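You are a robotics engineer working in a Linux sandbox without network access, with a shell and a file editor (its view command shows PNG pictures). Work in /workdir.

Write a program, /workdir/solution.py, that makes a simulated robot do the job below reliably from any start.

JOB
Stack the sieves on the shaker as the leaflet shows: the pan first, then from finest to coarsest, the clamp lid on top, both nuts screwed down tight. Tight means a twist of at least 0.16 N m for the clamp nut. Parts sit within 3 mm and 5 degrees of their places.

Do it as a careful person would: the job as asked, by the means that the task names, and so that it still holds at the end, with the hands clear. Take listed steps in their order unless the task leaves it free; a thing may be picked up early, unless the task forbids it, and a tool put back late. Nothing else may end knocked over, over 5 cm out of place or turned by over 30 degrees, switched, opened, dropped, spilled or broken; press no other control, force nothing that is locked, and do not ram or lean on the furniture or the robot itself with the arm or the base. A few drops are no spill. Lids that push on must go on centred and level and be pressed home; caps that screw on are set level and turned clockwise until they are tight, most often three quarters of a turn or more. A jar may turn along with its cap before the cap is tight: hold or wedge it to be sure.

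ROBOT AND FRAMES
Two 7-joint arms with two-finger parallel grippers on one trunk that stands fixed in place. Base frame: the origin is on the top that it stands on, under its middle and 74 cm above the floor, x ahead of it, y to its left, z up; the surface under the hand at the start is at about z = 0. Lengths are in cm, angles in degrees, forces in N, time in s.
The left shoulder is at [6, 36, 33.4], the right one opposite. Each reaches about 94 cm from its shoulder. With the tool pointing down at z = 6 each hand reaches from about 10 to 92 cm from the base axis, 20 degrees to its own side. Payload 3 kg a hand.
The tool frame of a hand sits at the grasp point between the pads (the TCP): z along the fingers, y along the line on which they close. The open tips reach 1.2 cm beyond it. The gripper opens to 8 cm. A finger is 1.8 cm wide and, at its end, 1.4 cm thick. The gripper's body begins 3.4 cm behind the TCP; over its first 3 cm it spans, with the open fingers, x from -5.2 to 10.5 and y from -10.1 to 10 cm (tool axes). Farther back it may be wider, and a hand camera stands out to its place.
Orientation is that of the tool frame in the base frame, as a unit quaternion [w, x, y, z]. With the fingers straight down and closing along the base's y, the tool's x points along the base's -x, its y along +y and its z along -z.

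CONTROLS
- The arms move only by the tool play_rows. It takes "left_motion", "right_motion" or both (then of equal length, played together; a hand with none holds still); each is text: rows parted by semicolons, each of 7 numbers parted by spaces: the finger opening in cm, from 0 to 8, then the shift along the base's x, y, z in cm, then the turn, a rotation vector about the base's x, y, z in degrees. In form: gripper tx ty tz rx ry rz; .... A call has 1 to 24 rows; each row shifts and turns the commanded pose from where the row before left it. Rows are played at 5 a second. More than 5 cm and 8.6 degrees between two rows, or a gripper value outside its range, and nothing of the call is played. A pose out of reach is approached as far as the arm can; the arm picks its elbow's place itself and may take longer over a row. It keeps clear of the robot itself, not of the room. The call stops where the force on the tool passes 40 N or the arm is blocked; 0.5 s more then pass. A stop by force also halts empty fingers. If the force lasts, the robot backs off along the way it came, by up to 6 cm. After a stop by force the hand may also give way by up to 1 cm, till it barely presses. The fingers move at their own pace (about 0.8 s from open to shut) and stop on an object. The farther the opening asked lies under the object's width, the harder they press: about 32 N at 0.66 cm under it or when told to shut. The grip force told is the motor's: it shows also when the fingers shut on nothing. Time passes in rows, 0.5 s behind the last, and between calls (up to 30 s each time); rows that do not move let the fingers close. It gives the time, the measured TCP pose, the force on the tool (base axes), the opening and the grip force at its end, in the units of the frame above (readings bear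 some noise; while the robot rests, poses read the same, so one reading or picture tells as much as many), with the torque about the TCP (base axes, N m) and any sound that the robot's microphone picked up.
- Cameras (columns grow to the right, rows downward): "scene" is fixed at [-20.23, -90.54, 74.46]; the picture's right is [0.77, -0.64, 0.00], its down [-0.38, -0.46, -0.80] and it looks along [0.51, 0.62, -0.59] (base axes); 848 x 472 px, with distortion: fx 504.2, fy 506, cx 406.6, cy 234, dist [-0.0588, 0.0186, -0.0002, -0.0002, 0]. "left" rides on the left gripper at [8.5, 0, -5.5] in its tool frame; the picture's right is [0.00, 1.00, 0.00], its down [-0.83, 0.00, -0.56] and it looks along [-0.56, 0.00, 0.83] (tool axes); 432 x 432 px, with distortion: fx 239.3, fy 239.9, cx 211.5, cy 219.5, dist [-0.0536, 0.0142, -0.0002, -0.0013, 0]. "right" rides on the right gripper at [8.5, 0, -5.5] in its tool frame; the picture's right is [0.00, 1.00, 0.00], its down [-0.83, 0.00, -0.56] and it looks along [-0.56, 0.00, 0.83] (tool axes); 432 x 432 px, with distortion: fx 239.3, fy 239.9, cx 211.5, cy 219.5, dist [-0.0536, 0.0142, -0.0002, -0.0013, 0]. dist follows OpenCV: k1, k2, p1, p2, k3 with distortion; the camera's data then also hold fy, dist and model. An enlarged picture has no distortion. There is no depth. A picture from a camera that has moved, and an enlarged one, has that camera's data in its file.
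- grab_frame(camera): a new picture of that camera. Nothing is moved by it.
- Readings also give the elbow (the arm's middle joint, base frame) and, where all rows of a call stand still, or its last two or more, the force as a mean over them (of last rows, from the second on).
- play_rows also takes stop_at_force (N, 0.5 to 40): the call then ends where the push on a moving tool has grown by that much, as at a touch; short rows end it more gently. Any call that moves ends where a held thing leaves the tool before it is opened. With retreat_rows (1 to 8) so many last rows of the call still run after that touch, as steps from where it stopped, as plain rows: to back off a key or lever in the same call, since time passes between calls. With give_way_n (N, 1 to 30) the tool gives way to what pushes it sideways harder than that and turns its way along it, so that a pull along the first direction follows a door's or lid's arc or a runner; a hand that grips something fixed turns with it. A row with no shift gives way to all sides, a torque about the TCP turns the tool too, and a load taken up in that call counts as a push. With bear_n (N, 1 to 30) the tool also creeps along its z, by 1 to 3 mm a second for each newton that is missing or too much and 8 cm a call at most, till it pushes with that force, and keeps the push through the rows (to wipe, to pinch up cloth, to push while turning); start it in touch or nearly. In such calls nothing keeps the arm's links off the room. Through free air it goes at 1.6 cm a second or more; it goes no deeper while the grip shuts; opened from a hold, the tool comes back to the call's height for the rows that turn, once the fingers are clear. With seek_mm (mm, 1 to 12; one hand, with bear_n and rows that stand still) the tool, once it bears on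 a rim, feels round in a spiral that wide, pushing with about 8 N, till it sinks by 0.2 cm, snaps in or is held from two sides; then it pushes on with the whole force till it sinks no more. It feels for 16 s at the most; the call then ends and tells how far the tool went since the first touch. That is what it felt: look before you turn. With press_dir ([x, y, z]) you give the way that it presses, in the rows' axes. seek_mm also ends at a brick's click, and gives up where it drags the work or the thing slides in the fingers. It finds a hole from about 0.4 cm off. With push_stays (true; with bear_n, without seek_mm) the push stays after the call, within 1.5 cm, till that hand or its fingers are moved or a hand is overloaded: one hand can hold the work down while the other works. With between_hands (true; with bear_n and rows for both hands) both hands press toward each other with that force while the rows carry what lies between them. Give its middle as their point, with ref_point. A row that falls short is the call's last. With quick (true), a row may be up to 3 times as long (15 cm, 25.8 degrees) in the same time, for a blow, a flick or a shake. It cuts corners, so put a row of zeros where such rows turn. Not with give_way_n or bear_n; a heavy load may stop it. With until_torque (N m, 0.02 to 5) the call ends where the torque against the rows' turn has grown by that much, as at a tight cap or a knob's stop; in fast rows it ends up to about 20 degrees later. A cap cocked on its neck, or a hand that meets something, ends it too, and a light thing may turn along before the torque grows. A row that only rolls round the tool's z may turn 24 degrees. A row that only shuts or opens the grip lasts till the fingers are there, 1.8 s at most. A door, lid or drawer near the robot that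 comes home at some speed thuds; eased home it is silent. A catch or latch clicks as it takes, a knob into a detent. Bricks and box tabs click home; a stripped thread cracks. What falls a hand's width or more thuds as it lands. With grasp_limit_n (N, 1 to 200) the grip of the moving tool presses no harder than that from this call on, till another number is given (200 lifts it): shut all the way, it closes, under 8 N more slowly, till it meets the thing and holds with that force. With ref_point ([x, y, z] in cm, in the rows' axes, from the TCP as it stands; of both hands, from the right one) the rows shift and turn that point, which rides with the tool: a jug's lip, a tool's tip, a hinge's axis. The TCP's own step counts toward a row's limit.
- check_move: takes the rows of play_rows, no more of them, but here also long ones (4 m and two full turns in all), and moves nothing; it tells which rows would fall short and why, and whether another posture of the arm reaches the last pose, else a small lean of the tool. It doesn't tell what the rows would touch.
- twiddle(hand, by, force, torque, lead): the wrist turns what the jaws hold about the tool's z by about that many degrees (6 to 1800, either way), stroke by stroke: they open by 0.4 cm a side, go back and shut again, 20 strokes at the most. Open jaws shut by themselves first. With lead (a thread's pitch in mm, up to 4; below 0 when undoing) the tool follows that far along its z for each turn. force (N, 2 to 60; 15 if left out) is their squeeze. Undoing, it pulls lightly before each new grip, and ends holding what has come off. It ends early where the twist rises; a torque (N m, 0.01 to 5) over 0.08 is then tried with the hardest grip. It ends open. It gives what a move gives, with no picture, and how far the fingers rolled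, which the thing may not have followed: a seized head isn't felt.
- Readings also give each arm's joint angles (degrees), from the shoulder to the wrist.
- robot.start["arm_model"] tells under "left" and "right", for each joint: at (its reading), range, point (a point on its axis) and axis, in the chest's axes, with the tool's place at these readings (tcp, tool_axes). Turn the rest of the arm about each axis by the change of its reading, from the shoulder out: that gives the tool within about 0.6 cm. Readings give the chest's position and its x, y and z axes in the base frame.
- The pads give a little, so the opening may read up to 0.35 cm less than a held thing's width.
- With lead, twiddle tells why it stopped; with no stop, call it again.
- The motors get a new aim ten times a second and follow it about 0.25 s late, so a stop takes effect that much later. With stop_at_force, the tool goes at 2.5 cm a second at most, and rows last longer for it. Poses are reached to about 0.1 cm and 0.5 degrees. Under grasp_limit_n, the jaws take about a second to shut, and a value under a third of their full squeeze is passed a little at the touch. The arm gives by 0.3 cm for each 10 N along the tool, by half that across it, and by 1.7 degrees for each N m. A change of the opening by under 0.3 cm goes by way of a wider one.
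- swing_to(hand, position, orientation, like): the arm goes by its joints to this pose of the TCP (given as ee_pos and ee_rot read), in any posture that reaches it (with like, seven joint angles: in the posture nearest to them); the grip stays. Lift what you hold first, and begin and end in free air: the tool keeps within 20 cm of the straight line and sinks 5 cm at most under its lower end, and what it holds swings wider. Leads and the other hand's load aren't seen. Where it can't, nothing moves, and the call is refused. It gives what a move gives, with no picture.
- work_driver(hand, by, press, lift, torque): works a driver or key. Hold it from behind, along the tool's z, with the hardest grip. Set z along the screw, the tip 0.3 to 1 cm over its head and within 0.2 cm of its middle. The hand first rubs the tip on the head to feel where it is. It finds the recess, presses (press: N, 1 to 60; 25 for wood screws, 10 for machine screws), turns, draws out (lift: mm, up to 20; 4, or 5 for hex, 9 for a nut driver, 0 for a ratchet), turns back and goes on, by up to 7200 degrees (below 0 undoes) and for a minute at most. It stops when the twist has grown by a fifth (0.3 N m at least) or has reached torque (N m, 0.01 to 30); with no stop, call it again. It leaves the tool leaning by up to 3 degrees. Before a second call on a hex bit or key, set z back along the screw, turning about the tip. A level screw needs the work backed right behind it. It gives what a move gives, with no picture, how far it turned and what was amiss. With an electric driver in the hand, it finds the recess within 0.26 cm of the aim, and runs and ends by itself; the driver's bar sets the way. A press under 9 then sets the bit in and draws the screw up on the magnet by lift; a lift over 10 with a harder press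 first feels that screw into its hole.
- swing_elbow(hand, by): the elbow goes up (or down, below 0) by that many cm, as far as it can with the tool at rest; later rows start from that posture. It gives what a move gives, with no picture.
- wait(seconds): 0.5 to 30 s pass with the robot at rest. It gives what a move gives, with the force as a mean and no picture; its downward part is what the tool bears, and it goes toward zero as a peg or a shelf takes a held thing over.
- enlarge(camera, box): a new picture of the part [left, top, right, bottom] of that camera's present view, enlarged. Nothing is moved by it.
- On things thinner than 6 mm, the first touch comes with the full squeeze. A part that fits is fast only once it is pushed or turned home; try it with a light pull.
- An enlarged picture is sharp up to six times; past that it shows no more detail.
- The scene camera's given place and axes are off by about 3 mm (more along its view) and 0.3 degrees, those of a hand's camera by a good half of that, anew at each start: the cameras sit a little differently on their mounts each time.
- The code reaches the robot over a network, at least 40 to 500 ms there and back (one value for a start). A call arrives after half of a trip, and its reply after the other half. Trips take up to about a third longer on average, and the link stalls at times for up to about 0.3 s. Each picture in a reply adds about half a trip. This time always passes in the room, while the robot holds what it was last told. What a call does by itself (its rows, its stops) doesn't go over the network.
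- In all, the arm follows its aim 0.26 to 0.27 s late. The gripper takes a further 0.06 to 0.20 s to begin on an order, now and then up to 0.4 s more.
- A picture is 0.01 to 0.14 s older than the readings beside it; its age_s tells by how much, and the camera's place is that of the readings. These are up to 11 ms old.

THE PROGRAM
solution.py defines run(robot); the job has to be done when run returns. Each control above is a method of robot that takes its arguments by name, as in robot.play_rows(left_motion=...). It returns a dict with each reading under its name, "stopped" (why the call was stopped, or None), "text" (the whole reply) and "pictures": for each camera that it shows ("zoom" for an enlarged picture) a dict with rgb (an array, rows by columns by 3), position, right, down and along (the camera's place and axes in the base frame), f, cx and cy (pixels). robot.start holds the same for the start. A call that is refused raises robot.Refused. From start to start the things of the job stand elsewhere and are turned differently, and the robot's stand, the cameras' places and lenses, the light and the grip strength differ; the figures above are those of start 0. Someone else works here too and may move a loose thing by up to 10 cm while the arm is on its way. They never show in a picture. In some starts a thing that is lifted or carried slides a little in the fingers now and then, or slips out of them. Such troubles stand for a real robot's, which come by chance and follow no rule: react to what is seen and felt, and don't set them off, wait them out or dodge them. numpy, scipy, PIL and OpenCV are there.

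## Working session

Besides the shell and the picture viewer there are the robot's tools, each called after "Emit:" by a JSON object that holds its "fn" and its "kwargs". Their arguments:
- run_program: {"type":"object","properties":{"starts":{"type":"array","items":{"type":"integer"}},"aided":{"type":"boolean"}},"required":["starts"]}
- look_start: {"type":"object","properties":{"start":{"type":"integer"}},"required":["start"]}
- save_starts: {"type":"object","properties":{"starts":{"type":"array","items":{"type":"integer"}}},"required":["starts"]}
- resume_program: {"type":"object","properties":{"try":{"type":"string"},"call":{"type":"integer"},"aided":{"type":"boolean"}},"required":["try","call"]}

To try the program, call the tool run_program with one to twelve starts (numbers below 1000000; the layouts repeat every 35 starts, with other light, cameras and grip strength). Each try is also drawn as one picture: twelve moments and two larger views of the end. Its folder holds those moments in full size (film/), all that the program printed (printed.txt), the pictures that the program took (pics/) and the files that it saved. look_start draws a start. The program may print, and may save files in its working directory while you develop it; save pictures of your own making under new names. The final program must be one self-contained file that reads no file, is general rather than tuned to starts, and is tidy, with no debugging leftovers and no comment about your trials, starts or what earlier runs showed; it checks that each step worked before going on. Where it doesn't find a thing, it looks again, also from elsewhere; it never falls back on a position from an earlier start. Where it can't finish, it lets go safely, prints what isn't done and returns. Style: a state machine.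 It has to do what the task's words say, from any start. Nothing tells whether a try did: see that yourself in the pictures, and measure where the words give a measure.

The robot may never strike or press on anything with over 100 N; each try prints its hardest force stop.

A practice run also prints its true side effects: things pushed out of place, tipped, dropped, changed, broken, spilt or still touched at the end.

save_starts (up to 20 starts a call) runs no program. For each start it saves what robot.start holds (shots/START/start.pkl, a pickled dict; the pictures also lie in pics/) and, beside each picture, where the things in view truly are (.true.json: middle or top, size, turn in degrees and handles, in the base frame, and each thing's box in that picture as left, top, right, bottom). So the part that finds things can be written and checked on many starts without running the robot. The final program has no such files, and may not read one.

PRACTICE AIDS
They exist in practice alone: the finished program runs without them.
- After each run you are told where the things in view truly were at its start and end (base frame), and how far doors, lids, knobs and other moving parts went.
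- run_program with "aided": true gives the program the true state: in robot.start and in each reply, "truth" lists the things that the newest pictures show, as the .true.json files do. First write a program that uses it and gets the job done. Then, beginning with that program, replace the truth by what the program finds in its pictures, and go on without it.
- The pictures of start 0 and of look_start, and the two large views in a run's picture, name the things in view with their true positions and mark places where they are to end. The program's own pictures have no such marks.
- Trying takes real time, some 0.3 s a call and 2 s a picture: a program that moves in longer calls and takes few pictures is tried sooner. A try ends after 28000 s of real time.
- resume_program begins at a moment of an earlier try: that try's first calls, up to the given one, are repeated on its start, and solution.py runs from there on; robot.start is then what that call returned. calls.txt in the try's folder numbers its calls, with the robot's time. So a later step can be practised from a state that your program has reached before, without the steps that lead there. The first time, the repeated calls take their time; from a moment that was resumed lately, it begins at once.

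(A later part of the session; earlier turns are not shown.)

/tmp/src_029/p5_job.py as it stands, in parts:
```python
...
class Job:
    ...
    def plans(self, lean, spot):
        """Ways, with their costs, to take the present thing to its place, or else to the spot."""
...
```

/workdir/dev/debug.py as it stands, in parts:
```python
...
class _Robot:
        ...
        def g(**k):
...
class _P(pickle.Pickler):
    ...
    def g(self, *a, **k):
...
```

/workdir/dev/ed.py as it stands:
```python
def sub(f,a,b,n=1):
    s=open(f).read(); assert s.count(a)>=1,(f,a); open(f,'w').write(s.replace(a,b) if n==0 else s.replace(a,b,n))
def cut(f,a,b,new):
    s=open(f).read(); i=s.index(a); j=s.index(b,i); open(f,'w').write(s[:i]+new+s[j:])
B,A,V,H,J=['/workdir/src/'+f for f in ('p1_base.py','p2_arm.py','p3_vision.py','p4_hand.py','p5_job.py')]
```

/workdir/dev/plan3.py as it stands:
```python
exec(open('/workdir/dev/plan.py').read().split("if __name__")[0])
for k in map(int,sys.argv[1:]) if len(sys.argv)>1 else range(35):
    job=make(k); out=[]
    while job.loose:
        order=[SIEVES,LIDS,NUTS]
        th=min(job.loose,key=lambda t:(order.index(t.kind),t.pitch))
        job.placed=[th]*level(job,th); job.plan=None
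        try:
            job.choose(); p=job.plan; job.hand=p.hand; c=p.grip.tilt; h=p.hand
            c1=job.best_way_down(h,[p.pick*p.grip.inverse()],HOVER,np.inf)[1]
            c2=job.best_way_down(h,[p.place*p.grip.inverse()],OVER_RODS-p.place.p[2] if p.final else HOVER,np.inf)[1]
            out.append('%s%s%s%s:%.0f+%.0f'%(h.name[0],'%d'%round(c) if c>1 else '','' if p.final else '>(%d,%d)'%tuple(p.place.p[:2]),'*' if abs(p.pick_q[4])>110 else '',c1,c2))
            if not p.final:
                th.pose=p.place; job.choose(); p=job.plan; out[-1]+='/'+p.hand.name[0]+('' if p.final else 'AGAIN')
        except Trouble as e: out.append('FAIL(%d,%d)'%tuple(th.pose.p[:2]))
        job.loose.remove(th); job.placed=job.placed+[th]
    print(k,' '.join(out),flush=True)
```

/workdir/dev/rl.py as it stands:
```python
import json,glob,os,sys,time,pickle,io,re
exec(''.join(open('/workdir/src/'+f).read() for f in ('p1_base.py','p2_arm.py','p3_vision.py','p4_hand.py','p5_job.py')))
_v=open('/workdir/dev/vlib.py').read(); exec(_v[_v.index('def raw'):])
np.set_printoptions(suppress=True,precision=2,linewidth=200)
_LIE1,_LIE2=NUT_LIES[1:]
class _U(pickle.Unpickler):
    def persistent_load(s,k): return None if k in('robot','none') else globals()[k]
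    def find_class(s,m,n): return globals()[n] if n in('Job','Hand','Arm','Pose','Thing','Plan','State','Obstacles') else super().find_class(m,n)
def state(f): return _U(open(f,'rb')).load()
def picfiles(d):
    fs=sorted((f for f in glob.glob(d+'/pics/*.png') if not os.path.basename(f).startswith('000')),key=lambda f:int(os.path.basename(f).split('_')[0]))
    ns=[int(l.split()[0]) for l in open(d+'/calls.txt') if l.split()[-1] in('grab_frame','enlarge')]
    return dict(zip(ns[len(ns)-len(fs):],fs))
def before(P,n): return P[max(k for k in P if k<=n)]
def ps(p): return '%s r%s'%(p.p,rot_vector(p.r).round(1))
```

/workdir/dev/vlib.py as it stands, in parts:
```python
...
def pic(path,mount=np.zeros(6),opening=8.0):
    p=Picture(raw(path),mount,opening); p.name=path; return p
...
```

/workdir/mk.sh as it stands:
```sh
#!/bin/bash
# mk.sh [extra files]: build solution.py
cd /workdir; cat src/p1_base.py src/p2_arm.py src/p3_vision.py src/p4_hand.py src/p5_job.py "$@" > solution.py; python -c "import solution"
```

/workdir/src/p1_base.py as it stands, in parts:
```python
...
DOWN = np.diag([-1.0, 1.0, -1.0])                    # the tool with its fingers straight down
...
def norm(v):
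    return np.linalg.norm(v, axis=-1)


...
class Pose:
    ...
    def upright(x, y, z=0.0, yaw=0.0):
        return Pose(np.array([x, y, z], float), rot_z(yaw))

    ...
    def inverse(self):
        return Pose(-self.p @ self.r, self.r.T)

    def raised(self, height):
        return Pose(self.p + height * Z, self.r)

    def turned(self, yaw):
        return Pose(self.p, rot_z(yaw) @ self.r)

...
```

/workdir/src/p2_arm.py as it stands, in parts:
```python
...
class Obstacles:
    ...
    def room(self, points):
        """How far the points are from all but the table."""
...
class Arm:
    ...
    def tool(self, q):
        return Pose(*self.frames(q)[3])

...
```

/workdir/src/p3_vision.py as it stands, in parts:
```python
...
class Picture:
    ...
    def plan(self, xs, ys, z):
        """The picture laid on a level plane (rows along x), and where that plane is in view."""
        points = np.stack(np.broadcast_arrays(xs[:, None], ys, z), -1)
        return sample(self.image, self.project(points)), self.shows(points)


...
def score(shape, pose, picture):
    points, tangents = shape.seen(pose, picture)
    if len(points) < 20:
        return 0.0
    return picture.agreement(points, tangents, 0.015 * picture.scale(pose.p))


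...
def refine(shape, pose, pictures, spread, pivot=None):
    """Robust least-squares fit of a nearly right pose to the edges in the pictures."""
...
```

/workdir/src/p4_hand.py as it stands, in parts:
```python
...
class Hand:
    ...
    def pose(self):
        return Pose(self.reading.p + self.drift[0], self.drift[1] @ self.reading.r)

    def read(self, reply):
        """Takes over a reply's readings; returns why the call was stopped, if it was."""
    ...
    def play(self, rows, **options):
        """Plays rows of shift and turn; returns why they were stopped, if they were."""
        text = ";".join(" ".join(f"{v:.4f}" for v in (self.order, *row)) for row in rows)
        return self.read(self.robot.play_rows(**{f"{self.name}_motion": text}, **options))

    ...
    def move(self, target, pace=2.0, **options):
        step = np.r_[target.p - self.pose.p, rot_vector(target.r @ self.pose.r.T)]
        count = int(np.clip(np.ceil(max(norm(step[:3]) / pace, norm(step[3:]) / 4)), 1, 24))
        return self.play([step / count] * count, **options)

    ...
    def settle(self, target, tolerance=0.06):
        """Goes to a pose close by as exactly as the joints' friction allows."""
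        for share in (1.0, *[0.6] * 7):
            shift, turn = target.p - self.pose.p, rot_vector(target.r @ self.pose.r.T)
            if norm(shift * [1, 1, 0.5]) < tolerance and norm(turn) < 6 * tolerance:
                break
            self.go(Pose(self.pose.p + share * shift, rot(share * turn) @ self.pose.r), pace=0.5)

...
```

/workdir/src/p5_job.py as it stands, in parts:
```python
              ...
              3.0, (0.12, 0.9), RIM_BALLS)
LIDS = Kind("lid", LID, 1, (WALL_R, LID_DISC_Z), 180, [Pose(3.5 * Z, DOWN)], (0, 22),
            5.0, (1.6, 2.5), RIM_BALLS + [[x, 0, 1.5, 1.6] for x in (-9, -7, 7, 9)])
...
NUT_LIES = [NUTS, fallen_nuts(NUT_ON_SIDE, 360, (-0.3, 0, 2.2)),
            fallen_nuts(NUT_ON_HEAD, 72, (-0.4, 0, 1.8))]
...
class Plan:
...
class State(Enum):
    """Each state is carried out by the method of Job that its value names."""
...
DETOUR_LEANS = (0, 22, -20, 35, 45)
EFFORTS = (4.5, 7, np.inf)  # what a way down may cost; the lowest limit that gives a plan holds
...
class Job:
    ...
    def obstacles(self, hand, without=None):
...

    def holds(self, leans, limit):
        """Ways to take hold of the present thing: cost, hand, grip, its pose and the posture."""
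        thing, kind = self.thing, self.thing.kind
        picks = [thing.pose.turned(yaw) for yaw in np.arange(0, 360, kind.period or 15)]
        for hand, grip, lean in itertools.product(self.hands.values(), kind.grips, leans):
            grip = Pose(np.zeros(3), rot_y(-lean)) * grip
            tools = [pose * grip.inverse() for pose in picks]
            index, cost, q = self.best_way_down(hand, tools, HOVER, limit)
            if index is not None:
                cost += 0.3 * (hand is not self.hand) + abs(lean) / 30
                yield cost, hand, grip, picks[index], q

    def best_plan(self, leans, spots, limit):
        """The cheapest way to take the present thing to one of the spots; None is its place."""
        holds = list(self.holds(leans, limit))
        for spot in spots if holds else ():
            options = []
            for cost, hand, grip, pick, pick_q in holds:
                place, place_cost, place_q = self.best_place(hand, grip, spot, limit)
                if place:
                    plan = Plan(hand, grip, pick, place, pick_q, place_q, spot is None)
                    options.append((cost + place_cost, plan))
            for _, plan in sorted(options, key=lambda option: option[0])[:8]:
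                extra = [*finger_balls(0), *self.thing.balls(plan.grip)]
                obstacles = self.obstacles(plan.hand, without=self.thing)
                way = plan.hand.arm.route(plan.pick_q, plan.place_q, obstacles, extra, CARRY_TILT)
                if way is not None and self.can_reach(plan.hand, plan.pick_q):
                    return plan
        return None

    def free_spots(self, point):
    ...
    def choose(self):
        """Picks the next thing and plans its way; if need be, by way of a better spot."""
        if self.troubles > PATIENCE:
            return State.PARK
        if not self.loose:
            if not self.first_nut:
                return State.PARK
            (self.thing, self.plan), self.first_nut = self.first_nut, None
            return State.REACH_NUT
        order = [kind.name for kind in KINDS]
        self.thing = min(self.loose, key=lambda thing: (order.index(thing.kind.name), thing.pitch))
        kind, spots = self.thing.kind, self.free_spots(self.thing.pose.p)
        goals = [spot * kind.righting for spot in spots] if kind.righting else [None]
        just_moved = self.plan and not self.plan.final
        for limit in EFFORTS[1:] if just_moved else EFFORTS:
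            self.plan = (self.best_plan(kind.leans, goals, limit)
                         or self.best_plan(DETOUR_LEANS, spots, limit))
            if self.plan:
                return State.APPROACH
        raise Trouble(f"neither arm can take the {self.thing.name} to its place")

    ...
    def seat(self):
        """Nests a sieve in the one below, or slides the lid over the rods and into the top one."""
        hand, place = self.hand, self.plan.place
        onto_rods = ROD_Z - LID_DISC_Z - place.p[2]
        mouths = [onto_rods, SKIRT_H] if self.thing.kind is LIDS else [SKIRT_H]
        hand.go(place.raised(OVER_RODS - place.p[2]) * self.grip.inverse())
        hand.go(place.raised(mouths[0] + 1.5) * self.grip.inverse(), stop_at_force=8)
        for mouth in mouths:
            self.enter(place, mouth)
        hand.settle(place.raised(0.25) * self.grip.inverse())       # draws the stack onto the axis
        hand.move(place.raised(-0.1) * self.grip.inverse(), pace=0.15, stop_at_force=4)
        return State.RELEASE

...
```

```bash
cd /workdir && L=runs/047_start125/log.txt; awk '/^RECOVER begins after call 522/{f=1} f' $L | grep -E '^  plan|fit identify NUT' | cut -c1-215 | head -24; echo; awk '/^SEAT begins after call 363/{f=1} /^RELEASE begins after call 414/{f=0} f' $L | grep -E "stop_at_force': 5|fit" | sed -e 's/play_rows//; s/ q\[.*//' | cut -c1-120 | head -24; grep calibration $L
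```

```text
  fit identify NUT [52.8  29.63 -0.04] moved [ 0.   -0.01 -0.04] tilt 0.0 yaw 17 q 0.77
  fit identify NUT_ON_HEAD [52.92 29.83 -0.05] moved [ 0.12  0.21 -0.05] tilt 0.0 yaw -19 q 0.95
  fit identify NUT [52.76 29.72 -0.06] moved [ 0.09  0.13 -0.06] tilt 0.0 yaw 17 q 0.85
  fit identify NUT_ON_HEAD [52.86 29.65  0.02] moved [ 0.12 -0.09  0.02] tilt 0.1 yaw 53 q 0.94
  fit identify NUT [ 52.09 -37.33  -0.04] moved [ 0.09  0.01 -0.04] tilt 0.0 yaw -4 q 0.91
  fit identify NUT_ON_HEAD [ 52.19 -37.53   0.04] moved [ 0.1  -0.21  0.04] tilt 0.0 yaw 31 q 0.54
  fit identify NUT [52.65 29.41 -0.06] moved [ 0.1  -0.01 -0.06] tilt 0.1 yaw 16 q 0.72
  fit identify NUT_ON_HEAD [52.77 29.89 -0.11] moved [ 0.13  0.54 -0.11] tilt 0.0 yaw 53 q 0.91
  fit identify NUT [52.58 29.65 -0.03] moved [ 0.04  0.02 -0.03] tilt 0.0 yaw 17 q 0.78
  fit identify NUT_ON_HEAD [52.64 29.71 -0.05] moved [ 0.06  0.06 -0.05] tilt 0.1 yaw -17 q 0.87
  plan nut right grip [0.  0.  1.9] pick [ 52.08 -37.32   0.  ] r[  0.    0.  139.6] [ -6.  10.   4. 145.  -2.  25.  40.] place [34.93 13.83 23.95] r[  -0.    -0.1 -100. ] [ 59.   7.   0. 116.  -0.  57. -20.] 0.6s
  plan nut left grip [-0.4  0.   1.8] pick [52.6  29.68  0.  ] r[  0.    0.  125.1] [  6.  11.   2. 144.  -1.  25. -47.] place [48. 32.  0.] r[  0.   0. 140.] [  6.   5.  -1. 153.   0.  22. -35.] 1.2s
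  plan nut left grip [0.55 0.   1.76] pick [48. 32.  0.] r[  -0.   -0. -148.] [  -2.   16.    2.  133.   17.   58. -161.] place [44.   32.    1.63] r[ 0. 75.  0.] [ -1.  23.   5. 123.   1.  79.   4.] 0.5s
  fit identify NUT [45.23 30.11  0.  ] moved [0. 0. 0.] tilt 0.0 yaw -23 q 0.21
  fit identify NUT_ON_HEAD [45.23 30.11  0.  ] moved [0. 0. 0.] tilt 0.0 yaw -23 q 0.24
  plan nut left grip [-0.3  0.   2.2] pick [44.96 32.12  0.  ] r[ 0.   0.  -0.9] [  19.    2.  -13.  157.    1.   21. -176.] place [44. 28.  0.] r[  0.   0. 100.] [-10.   1.  21. 159.  -1.  21. -68.] 0.8s
  plan nut left grip [-0.3  0.   2.2] pick [44. 28.  0.] r[  0.   0. 100.] [-10.   1.  21. 159.  -1.  21. -68.] place [44. 28.  0.] r[  0.   0. 100.] [-10.   1.  21. 159.  -1.  21. -68.] 0.9s
  plan nut left grip [-0.3  0.   2.2] pick [44. 28.  0.] r[  0.   0. 100.] [-10.   1.  21. 159.  -1.  21. -68.] place [44. 32.  0.] r[  0.   0. 160.] [ 13.  -0.  -8. 160.  -0.  20. -14.] 0.9s
  plan nut left grip [0.84 0.   2.06] pick [44. 32.  0.] r[  0.   0. 160.] [  16.   12.   -7.  138.   -5.   60. -188.] place [44.   36.    1.05] r[ 0. 75.  0.] [ -3.  24.   3. 123.  -1.  79.   1.] 0.5s
  fit identify NUT [46.16 36.31 -0.03] moved [ 0.08  0.03 -0.03] tilt 0.0 yaw -3 q 0.86
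  fit identify NUT_ON_HEAD [46.24 36.53  0.04] moved [0.08 0.23 0.04] tilt 0.0 yaw 33 q 0.54
  plan nut left grip [0.  0.  1.9] pick [46.16 36.29  0.  ] r[ 0.   0.  -2.6] [ -10.    3.   10.  156.   -1.   21. -182.] place [35.08 -3.82 23.98] r[ 0.  -0.  99.9] [ 56.  -6.  -2. 133.  -0.  54. -26.] 0.3s
  plan nut right grip [0.  0.  1.9] pick [ 52.05 -37.24   0.  ] r[  0.    0.  139.5] [ -6.  10.   4. 145.  -2.  25.  40.] place [34.93 13.83 23.95] r[  -0.    -0.1 -100. ] [ 59.   7.   0. 116.  -0.  57. -20.] 0.0s
  plan nut right grip [0.  0.  1.9] pick [ 52.05 -37.24   0.  ] r[  0.    0.  139.5] [ -6.  10.   4. 145.  -2.  25.  40.] place [34.93 13.83 23.95] r[  -0.    -0.1 -100. ] [ 59.   7.   0. 116.  -0.  57. -20.] 0.0s

  fit measure_grip SIEVE [35.12  4.95 19.64] moved [0. 0. 0.] tilt 0.2 yaw -100 q 0.80
   #375 489s  l {'stop_at_force': 5} p[40.03, 4.1, 20.9] F[-0.4, 0.2, -0.2] T[-0.03, -0.03, -0.02] w0.33
  fit measure_grip SIEVE [35.09  4.98 18.22] moved [0. 0. 0.] tilt 0.3 yaw -100 q 0.81
  fit measure_grip SIEVE [35.06  5.02 19.08] moved [0. 0. 0.] tilt 0.2 yaw -100 q 0.81
   #382 496s  l {'stop_at_force': 5} p[40.1, 4.12, 20.87] F[0.5, 0.9, -0.7] T[0.02, -0.07, 0.02] w0.33
  fit measure_grip SIEVE [35.17  4.96 18.17] moved [-0.   -0.03 -0.04] tilt 0.6 yaw -100 q 0.77
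  fit measure_grip SIEVE [35.12  4.93 18.92] moved [0. 0. 0.] tilt 0.6 yaw -100 q 0.79
   #390 504s  l {'stop_at_force': 5} p[40.01, 4.16, 20.64] F[0.4, 0.2, -0.8] T[-0.04, 0.03, -0.01] w0.31
  fit measure_grip SIEVE [35.04  4.87 17.96] moved [-0.03 -0.15  0.01] tilt 3.1 yaw -100 q 0.82
  fit measure_grip SIEVE [35.05  4.95 18.65] moved [0. 0. 0.] tilt 3.0 yaw -100 q 0.87
   #399 512s  l {'stop_at_force': 5} p[40.23, 4.04, 20.9] F[0.3, 0.3, 0.0] T[-0.01, -0.08, -0.03] w0.31
  fit measure_grip SIEVE [35.25  4.74 18.21] moved [0. 0. 0.] tilt 0.3 yaw -100 q 0.83
  fit measure_grip SIEVE [35.21  4.8  18.98] moved [0. 0. 0.] tilt 0.2 yaw -100 q 0.83
   #407 519s  l {'stop_at_force': 5} p[40.1, 4.33, 20.18] F[0.4, 0.1, -1.2] T[-0.01, -0.03, -0.01] w0.31
  fit measure_grip SIEVE [35.17  5.16 17.53] moved [0. 0. 0.] tilt 0.4 yaw -100 q 0.80
  calibration 5 [-0.01  0.06  0.35 -0.15 -0.01 -0.01] [34.94  4.99  0.05] r[ 0. -0. -0.] 0.024
  calibration 5 [-0.1   0.09  0.15  0.19  0.05 -0.05] [35.11  5.02  0.08] r[-0.  -0.  -0.1] 0.025
```

View /workdir/v.png

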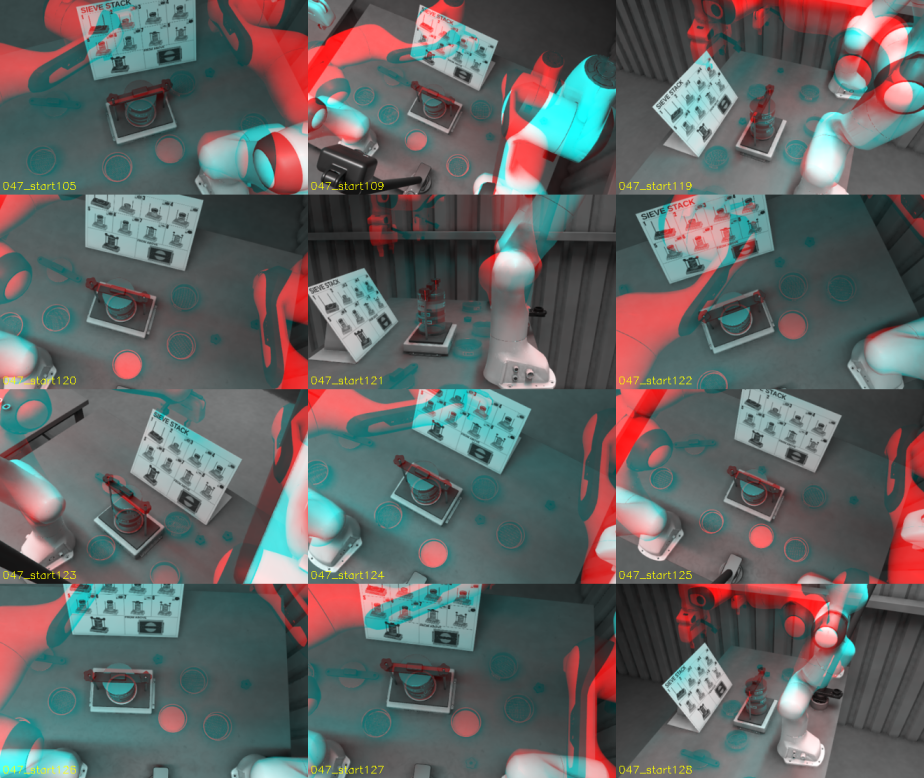

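```bash
cd /workdir && cat > /tmp/s125.py <<'E'
exec(open('dev/rl.py').read())
d='runs/047_start125'; P=picfiles(d)
for f in sorted(glob.glob(d+'/st_*_seat.pkl')):
    job,name,n=state(f); h=job.hand; p=pic(before(P,n),h.mount,h.opening); th=job.thing; lv=len(job.placed)
    held=p.tool*job.grip; r=refine(th.shape,held,[p],(0.3,0.1,0.5,1,5,1),p.tool); g=p.tool.inverse()*r
    print(n,h.name,'lean',round(job.plan.grip.tilt),'toolx',p.tool.r[:,0].round(1),'grip',job.grip.p,'refit',g.p,'q %.2f %.2f'%(score(th.shape,held,p),score(th.shape,r,p)),'drift',h.drift[0],'shaker',h.shaker.p)
for f in sorted(glob.glob(d+'/st_*_choose.pkl'))[1:8]:
    job,name,n=state(f); h=job.hand
    if not job.placed or job.placed[-1] is not job.thing or n not in P: continue
    p=pic(P[n],h.mount,8); pl=job.plan.place; r=refine(job.thing.shape,pl,[p],(0.2,0.2,0.05,.3,.3,1))
    print(n,h.name,job.thing.name[-14:],'seen off',r.p-pl.p,'q %.2f'%score(job.thing.shape,r,p))
E
python /tmp/s125.py; cat > /tmp/pr.py <<'E'
import glob,re,collections
C=collections.Counter()
for f in glob.glob('/workdir/runs/04[3-7]*/log.txt'):
    for b in re.findall(r'SEAT begins.*?(?=RELEASE begins|RECOVER begins)',open(f).read(),re.S):
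        C[('LID' in b, b.count("'stop_at_force': 5"))]+=1
print(sorted(C.items()))
E
python /tmp/pr.py
```

```text
133 left lean 0 toolx [-0.2  1.  -0. ] grip [0.02 5.05 2.88] refit [0.02 5.05 2.88] q 0.84 0.84 drift [0.07 0.03 0.01] shaker [35.11  5.02  0.08]
177 left lean 22 toolx [-0.2  0.9  0.4] grip [-0.89 -5.08  2.6 ] refit [-0.91 -5.08  2.59] q 0.88 0.86 drift [0.06 0.05 0.03] shaker [35.11  5.02  0.08]
220 right lean 0 toolx [-0.2 -1.   0. ] grip [ 0.02 -5.08  2.79] refit [ 0.02 -5.07  2.78] q 0.73 0.74 drift [-0.1  -0.01  0.01] shaker [34.94  4.99  0.05]
320 right lean 22 toolx [-0.  -0.9  0.4] grip [-0.76  5.05  2.71] refit [-0.77  5.04  2.71] q 0.77 0.77 drift [-0.08 -0.05 -0.01] shaker [34.94  4.99  0.05]
363 left lean 0 toolx [ 0.2  1.  -0. ] grip [-0.04 -5.06  2.75] refit [-0.04 -5.06  2.75] q 0.72 0.72 drift [0.06 0.01 0.02] shaker [35.11  5.02  0.08]
443 left lean 0 toolx [-0.  1.  0.] grip [ 0.09 -0.02  3.29] refit [ 0.09 -0.01  3.27] q 0.79 0.79 drift [0.07 0.03 0.02] shaker [35.11  5.02  0.08]
152 left pan seen off [-0.03 -0.01 -0.  ] q 0.85
196 left s 1.6 mm apart seen off [-0.04 -0.06  0.  ] q 0.74
244 right s 3.0 mm apart seen off [ 0.04 -0.07 -0.01] q 0.81
339 right s 5.6 mm apart seen off [0.02 0.11 0.02] q 0.91
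420 left  11.2 mm apart seen off [ 0.04 -0.17  0.02] q 0.81
479 left lid seen off [ 0.09 -0.07  0.  ] q 0.67
[((False, 0), 2), ((False, 1), 261), ((False, 2), 19), ((False, 3), 6), ((False, 4), 2), ((False, 5), 9), ((False, 6), 2), ((False, 11), 1), ((True, 2), 54), ((True, 3), 6)]
```

```bash
cd /workdir && L=runs/047_start125/log.txt; awk '/^   #407 /{f=1} /^CHECK begins after call 417/{f=0} f' $L | grep -E "^   #" | sed -e 's/play_rows//; s/ \["stopped.*//' | cut -c1-150; echo; awk '/^SEAT begins after call 443/{f=1} /^CHECK begins after call 476/{f=0} f' $L | grep -E "^   #" | sed -e 's/play_rows//; s/ T\[.*//' | cut -c1-90 | tail -14
cat > /tmp/pr2.py <<'E'
import glob,re,numpy as np
E=[]
for f in glob.glob('/workdir/runs/04[3-7]*/log.txt'):
    for b in re.findall(r'SEAT begins.*?(?=RELEASE begins|RECOVER begins)',open(f).read(),re.S):
        m=re.findall(r"'stop_at_force': 4.*\n\s+err \[(.*?)\]",b)
        if m and 'LID' not in b: E.append(np.hypot(*np.array(m[-1].split(),float)[:2]))
print(len(E),np.percentile(E,[50,80,90,97,100]).round(2))
E
python /tmp/pr2.py
```

```text
   #407 519s  l {'stop_at_force': 5} p[40.1, 4.33, 20.18] F[0.4, 0.1, -1.2] T[-0.01, -0.03, -0.01] w0.31 q[48, -2, -4, 141, -3, 43, -54] 
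   #410 522s  l  p[40.09, 4.27, 20.29] F[1.5, 0.1, -1.2] T[0.05, -0.07, -0.05] w0.31 q[48, -1, -4, 141, -4, 43, -54] 
   #411 522s  l  p[40.08, 4.26, 20.28] F[-0.1, -1.0, -1.4] T[-0.03, -0.09, 0.0] w0.31 q[48, -1, -4, 141, -4, 43, -54] 
   #412 523s  l  p[40.08, 4.18, 20.31] F[-0.3, 0.7, -1.8] T[0.01, -0.06, -0.02] w0.31 q[48, -1, -4, 141, -4, 43, -53] 
   #413 524s  l  p[40.0, 4.16, 20.31] F[1.0, 0.7, -1.3] T[0.0, -0.05, -0.02] w0.31 q[48, -1, -4, 141, -4, 43, -54] 
   #414 526s  l {'stop_at_force': 4} p[40.08, 3.97, 20.1] F[0.1, -0.3, 1.0] T[0.02, -0.07, -0.01] w0.31 q[48, -1, -4, 141, -4, 43, -54]
   #415 527s  l  p[40.08, 3.97, 20.1] F[0.2, 0.2, 0.5] T[-0.02, -0.01, 0.01] w3.02 q[48, -1, -4, 141, -4, 43, -54] 
   #416 529s  l {'stop_at_force': 6} p[39.95, 4.04, 22.96] F[1.1, 0.3, 0.8] T[-0.01, -0.01, 0.0] w3.02 q[48, -4, -4, 140, -4, 47, -54] 
   #417 530s  l  p[40.07, 4.07, 30.75] F[-0.6, 0.0, 0.2] T[0.0, -0.03, -0.04] w3.02 q[47, -11, -3, 134, -4, 59, -54] 

   #461 580s  l  p[35.04, 4.99, 24.71] F[-0.3, -0.2, -1.4]
   #462 581s  l  p[34.92, 4.96, 24.65] F[-0.6, 0.3, -2.5]
   #463 582s  l  p[35.08, 4.88, 24.78] F[-0.1, -0.1, -1.5]
   #464 582s  l  p[35.03, 5.01, 24.7] F[-0.2, -0.4, -0.8]
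   #465 583s  l  p[34.95, 5.0, 24.69] F[-0.6, -0.4, -0.5]
   #466 584s  l  p[35.08, 4.92, 24.62] F[-0.7, 0.8, -2.2]
   #467 585s  l {'stop_at_force': 5} p[35.0, 4.82, 23.83] F[0.1, -1.1, -1.0]
   #470 588s  l  p[35.0, 4.88, 23.85] F[1.8, -0.4, -1.7]
   #471 588s  l  p[35.0, 4.89, 23.84] F[0.9, -0.6, -2.1]
   #472 589s  l  p[35.07, 4.95, 23.87] F[-0.3, -1.0, -2.4]
   #473 590s  l {'stop_at_force': 4} p[35.1, 4.87, 23.73] F[0.3, -0.6, -2.4]
   #474 592s  l  p[35.1, 4.87, 23.72] F[-0.4, -0.3, -0.6]
   #475 594s  l {'stop_at_force': 6} p[35.15, 4.76, 26.64] F[-0.1, 0.2, -0.2]
   #476 595s  l  p[35.03, 5.03, 30.75] F[0.3, -0.2, 0.3]
300 [0.05 0.07 0.1  0.12 0.2 ]
```

```bash
cd /workdir && rm -rf /tmp/src_047 && cp -r src /tmp/src_047 && python - <<'E'
exec(open('dev/ed.py').read())
F=J if 'Pose(3.5 * Z, DOWN)' in open(J).read() else H
sub(F,"Pose(3.5 * Z, DOWN)","Pose(3.65 * Z, DOWN)")
cut(J,"        hand.settle(place.raised(0.25) * self.grip.inverse())","        return State.RELEASE","""        for _ in range(3):
            hand.settle(place.raised(0.25) * self.grip.inverse())   # draws the stack onto the axis
            hand.move(place.raised(-0.1) * self.grip.inverse(), pace=0.15, stop_at_force=4)
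            if norm(((hand.pose * self.grip).p - place.p)[:2]) < 0.12:
                break
""")
cut(J,"    def holds(self, leans, limit):","        for hand, grip, lean in","""    def holds(self, pose, leans, limit):
        \"\"\"Ways to take the present thing from the pose: cost, hand, grip, pick and posture.\"\"\"
        kind = self.thing.kind
        picks = [pose.turned(yaw) for yaw in np.arange(0, 360, kind.period or 15)]
""")
sub(J,"            tools = [pose * grip.inverse() for pose in picks]","            tools = [pick * grip.inverse() for pick in picks]")
sub(J,"""    def best_plan(self, leans, spots, limit):
        \"\"\"The cheapest way to take the present thing to one of the spots; None is its place.\"\"\"
        holds = list(self.holds(leans, limit))""","""    def handy(self, pose):
        \"\"\"Whether the present thing can be taken from the pose in the way that its kind needs.\"\"\"
        return any(self.holds(pose, self.thing.kind.leans, EFFORTS[1]))

    def best_plan(self, spots, limit, detour=False):
        \"\"\"The cheapest way to take the present thing to one of the spots; None is its place.\"\"\"
        leans = DETOUR_LEANS if detour else self.thing.kind.leans
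        holds = list(self.holds(self.thing.pose, leans, limit))""")
sub(J,"""                if place:
                    plan = Plan(hand, grip, pick, place, pick_q, place_q, spot is None)""","""                if place and (not detour or self.handy(place)):
                    plan = Plan(hand, grip, pick, place, pick_q, place_q, spot is None)""")
sub(J,"""            self.plan = (self.best_plan(kind.leans, goals, limit)
                         or self.best_plan(DETOUR_LEANS, spots, limit))""","""            self.plan = self.best_plan(goals, limit) or self.best_plan(spots, limit, detour=True)""")
E
./mk.sh dev/debug.py && rm -f log.txt; cat > /tmp/fn.py <<'E'
exec(open('dev/rl.py').read())
for n in (612,644,703,732,757):
    job,_,_=state('runs/047_start125/st_%04d_choose.pkl'%n); out=[]
    for step in range(4):
        t=time.time(); job.choose(); p=job.plan; out.append('%s lean%d ->%s tilt%d %.1fs'%(p.hand.name[0],p.grip.tilt,p.place.p[:2],p.place.tilt,time.time()-t))
        if p.final or p.place.tilt>1: break
        job.thing.pose=p.place; job.troubles+=1
    print(n,out)
# fallen nuts of both kinds at random places and turns
rng=np.random.default_rng(1); steps=[]
for i in range(24):
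    job,_,_=state('runs/047_start125/st_0703_choose.pkl'); th=job.loose[0]; th.kind=NUT_LIES[1+i%2]
    while True:
        th.pose=Pose.upright(rng.uniform(15,54),rng.uniform(-40,45),0,rng.uniform(0,360))
        if job.obstacles(job.hand,without=th).room(th.pose.p+Z)>4: break
    job.plan=None; job.troubles=1; p0=th.pose.p[:2].round()
    try:
        for step in range(1,5):
            job.choose(); p=job.plan
            if p.place.tilt>1: break
            th.pose=p.place; job.troubles+=1
    except Trouble: step=('FAIL',p0)
    steps.append(step)
print(steps)
E
OMP_NUM_THREADS=1 timeout 500 python /tmp/fn.py
```

```text
612 ['l lean0 ->[48. 32.] tilt0 0.9s', 'l lean29 ->[44. 32.] tilt75 0.4s']
644 ['l lean29 ->[44. 32.] tilt75 0.6s']
703 ['l lean0 ->[44. 28.] tilt0 0.8s', 'l lean0 ->[44. 28.] tilt0 0.7s', 'l lean0 ->[44. 32.] tilt0 1.0s', 'l lean29 ->[44. 36.] tilt75 0.6s']
732 ['l lean0 ->[44. 28.] tilt0 0.8s', 'l lean0 ->[44. 32.] tilt0 0.9s', 'l lean29 ->[44. 36.] tilt75 0.5s']
757 ['l lean0 ->[44. 32.] tilt0 1.0s', 'l lean29 ->[44. 36.] tilt75 0.5s']
[4, 2, 2, 2, 4, 2, 3, 2, 3, 2, 4, 4, 4, 1, 2, 1, 1, 1, 2, 2, 2, 1, 1, 2]
```

```bash
cd /workdir; (OMP_NUM_THREADS=1 python dev/plan3.py $(seq 0 17) > /tmp/p_a.txt 2>&1 &) ; OMP_NUM_THREADS=1 timeout 540 python dev/plan3.py $(seq 18 34) > /tmp/p_b.txt 2>&1; sleep 30; cat /tmp/p_a.txt /tmp/p_b.txt | wc -l;  cat /tmp/p_a.txt /tmp/p_b.txt | grep -E 'FAIL|AGAIN|Error' | cut -c1-170; cat /tmp/p_a.txt /tmp/p_b.txt | grep -o '>' | wc -l
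```

```text
35
31
```

```bash
cd /workdir && python - <<'E'
exec(open('dev/ed.py').read())
cut(J,"    def handy(self, pose):","        for spot in spots if holds","""    def plans(self, pose, leans, spots, limit):
        \"\"\"Ways to take the present thing from the pose to one of the spots, the cheaper ones
        first.  The spot None is its place.\"\"\"
        holds = list(self.holds(pose, leans, limit))
""")
sub(J,"if place and (not detour or self.handy(place)):","if place:")
sub(J,"""                    return plan
        return None
""","""                    yield plan
""")
cut(J,"            self.plan = self.best_plan(goals, limit)","            if self.plan:","""            direct = self.plans(self.thing.pose, kind.leans, goals, limit)
            detours = (plan for plan in self.plans(self.thing.pose, DETOUR_LEANS, spots, limit)
                       if any(self.plans(plan.place, kind.leans, goals, max(limit, EFFORTS[1]))))
            self.plan = next(itertools.chain(direct, detours), None)
""")
E
./mk.sh dev/debug.py && rm -f log.txt; OMP_NUM_THREADS=1 timeout 560 python /tmp/fn.py
```

```text
612 ['l lean0 ->[48. 32.] tilt0 1.1s', 'l lean29 ->[44. 32.] tilt75 0.4s']
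644 ['l lean29 ->[44. 32.] tilt75 0.4s']
703 ['l lean0 ->[44. 28.] tilt0 0.9s', 'l lean29 ->[44. 28.] tilt75 0.2s']
732 ['l lean21 ->[44. 28.] tilt0 0.8s', 'l lean29 ->[44. 32.] tilt75 0.3s']
757 ['l lean0 ->[44. 32.] tilt0 0.7s', 'l lean29 ->[44. 36.] tilt75 0.3s']
[2, 2, 2, 2, 3, 2, 2, 2, 2, 2, 2, 2, 2, 1, 2, 1, 1, 1, 2, 2, 2, 1, 1, 2]
```

```bash
cd /workdir; (OMP_NUM_THREADS=1 python dev/plan3.py $(seq 0 17) > /tmp/p_a.txt 2>&1 &) ; OMP_NUM_THREADS=1 timeout 540 python dev/plan3.py $(seq 18 34) > /tmp/p_b.txt 2>&1; sleep 30; cat /tmp/p_a.txt /tmp/p_b.txt | wc -l;  cat /tmp/p_a.txt /tmp/p_b.txt | grep -E 'FAIL|AGAIN|Error' | cut -c1-170; cat /tmp/p_a.txt /tmp/p_b.txt | grep -o '>' | wc -l
```

```text
35
31
```

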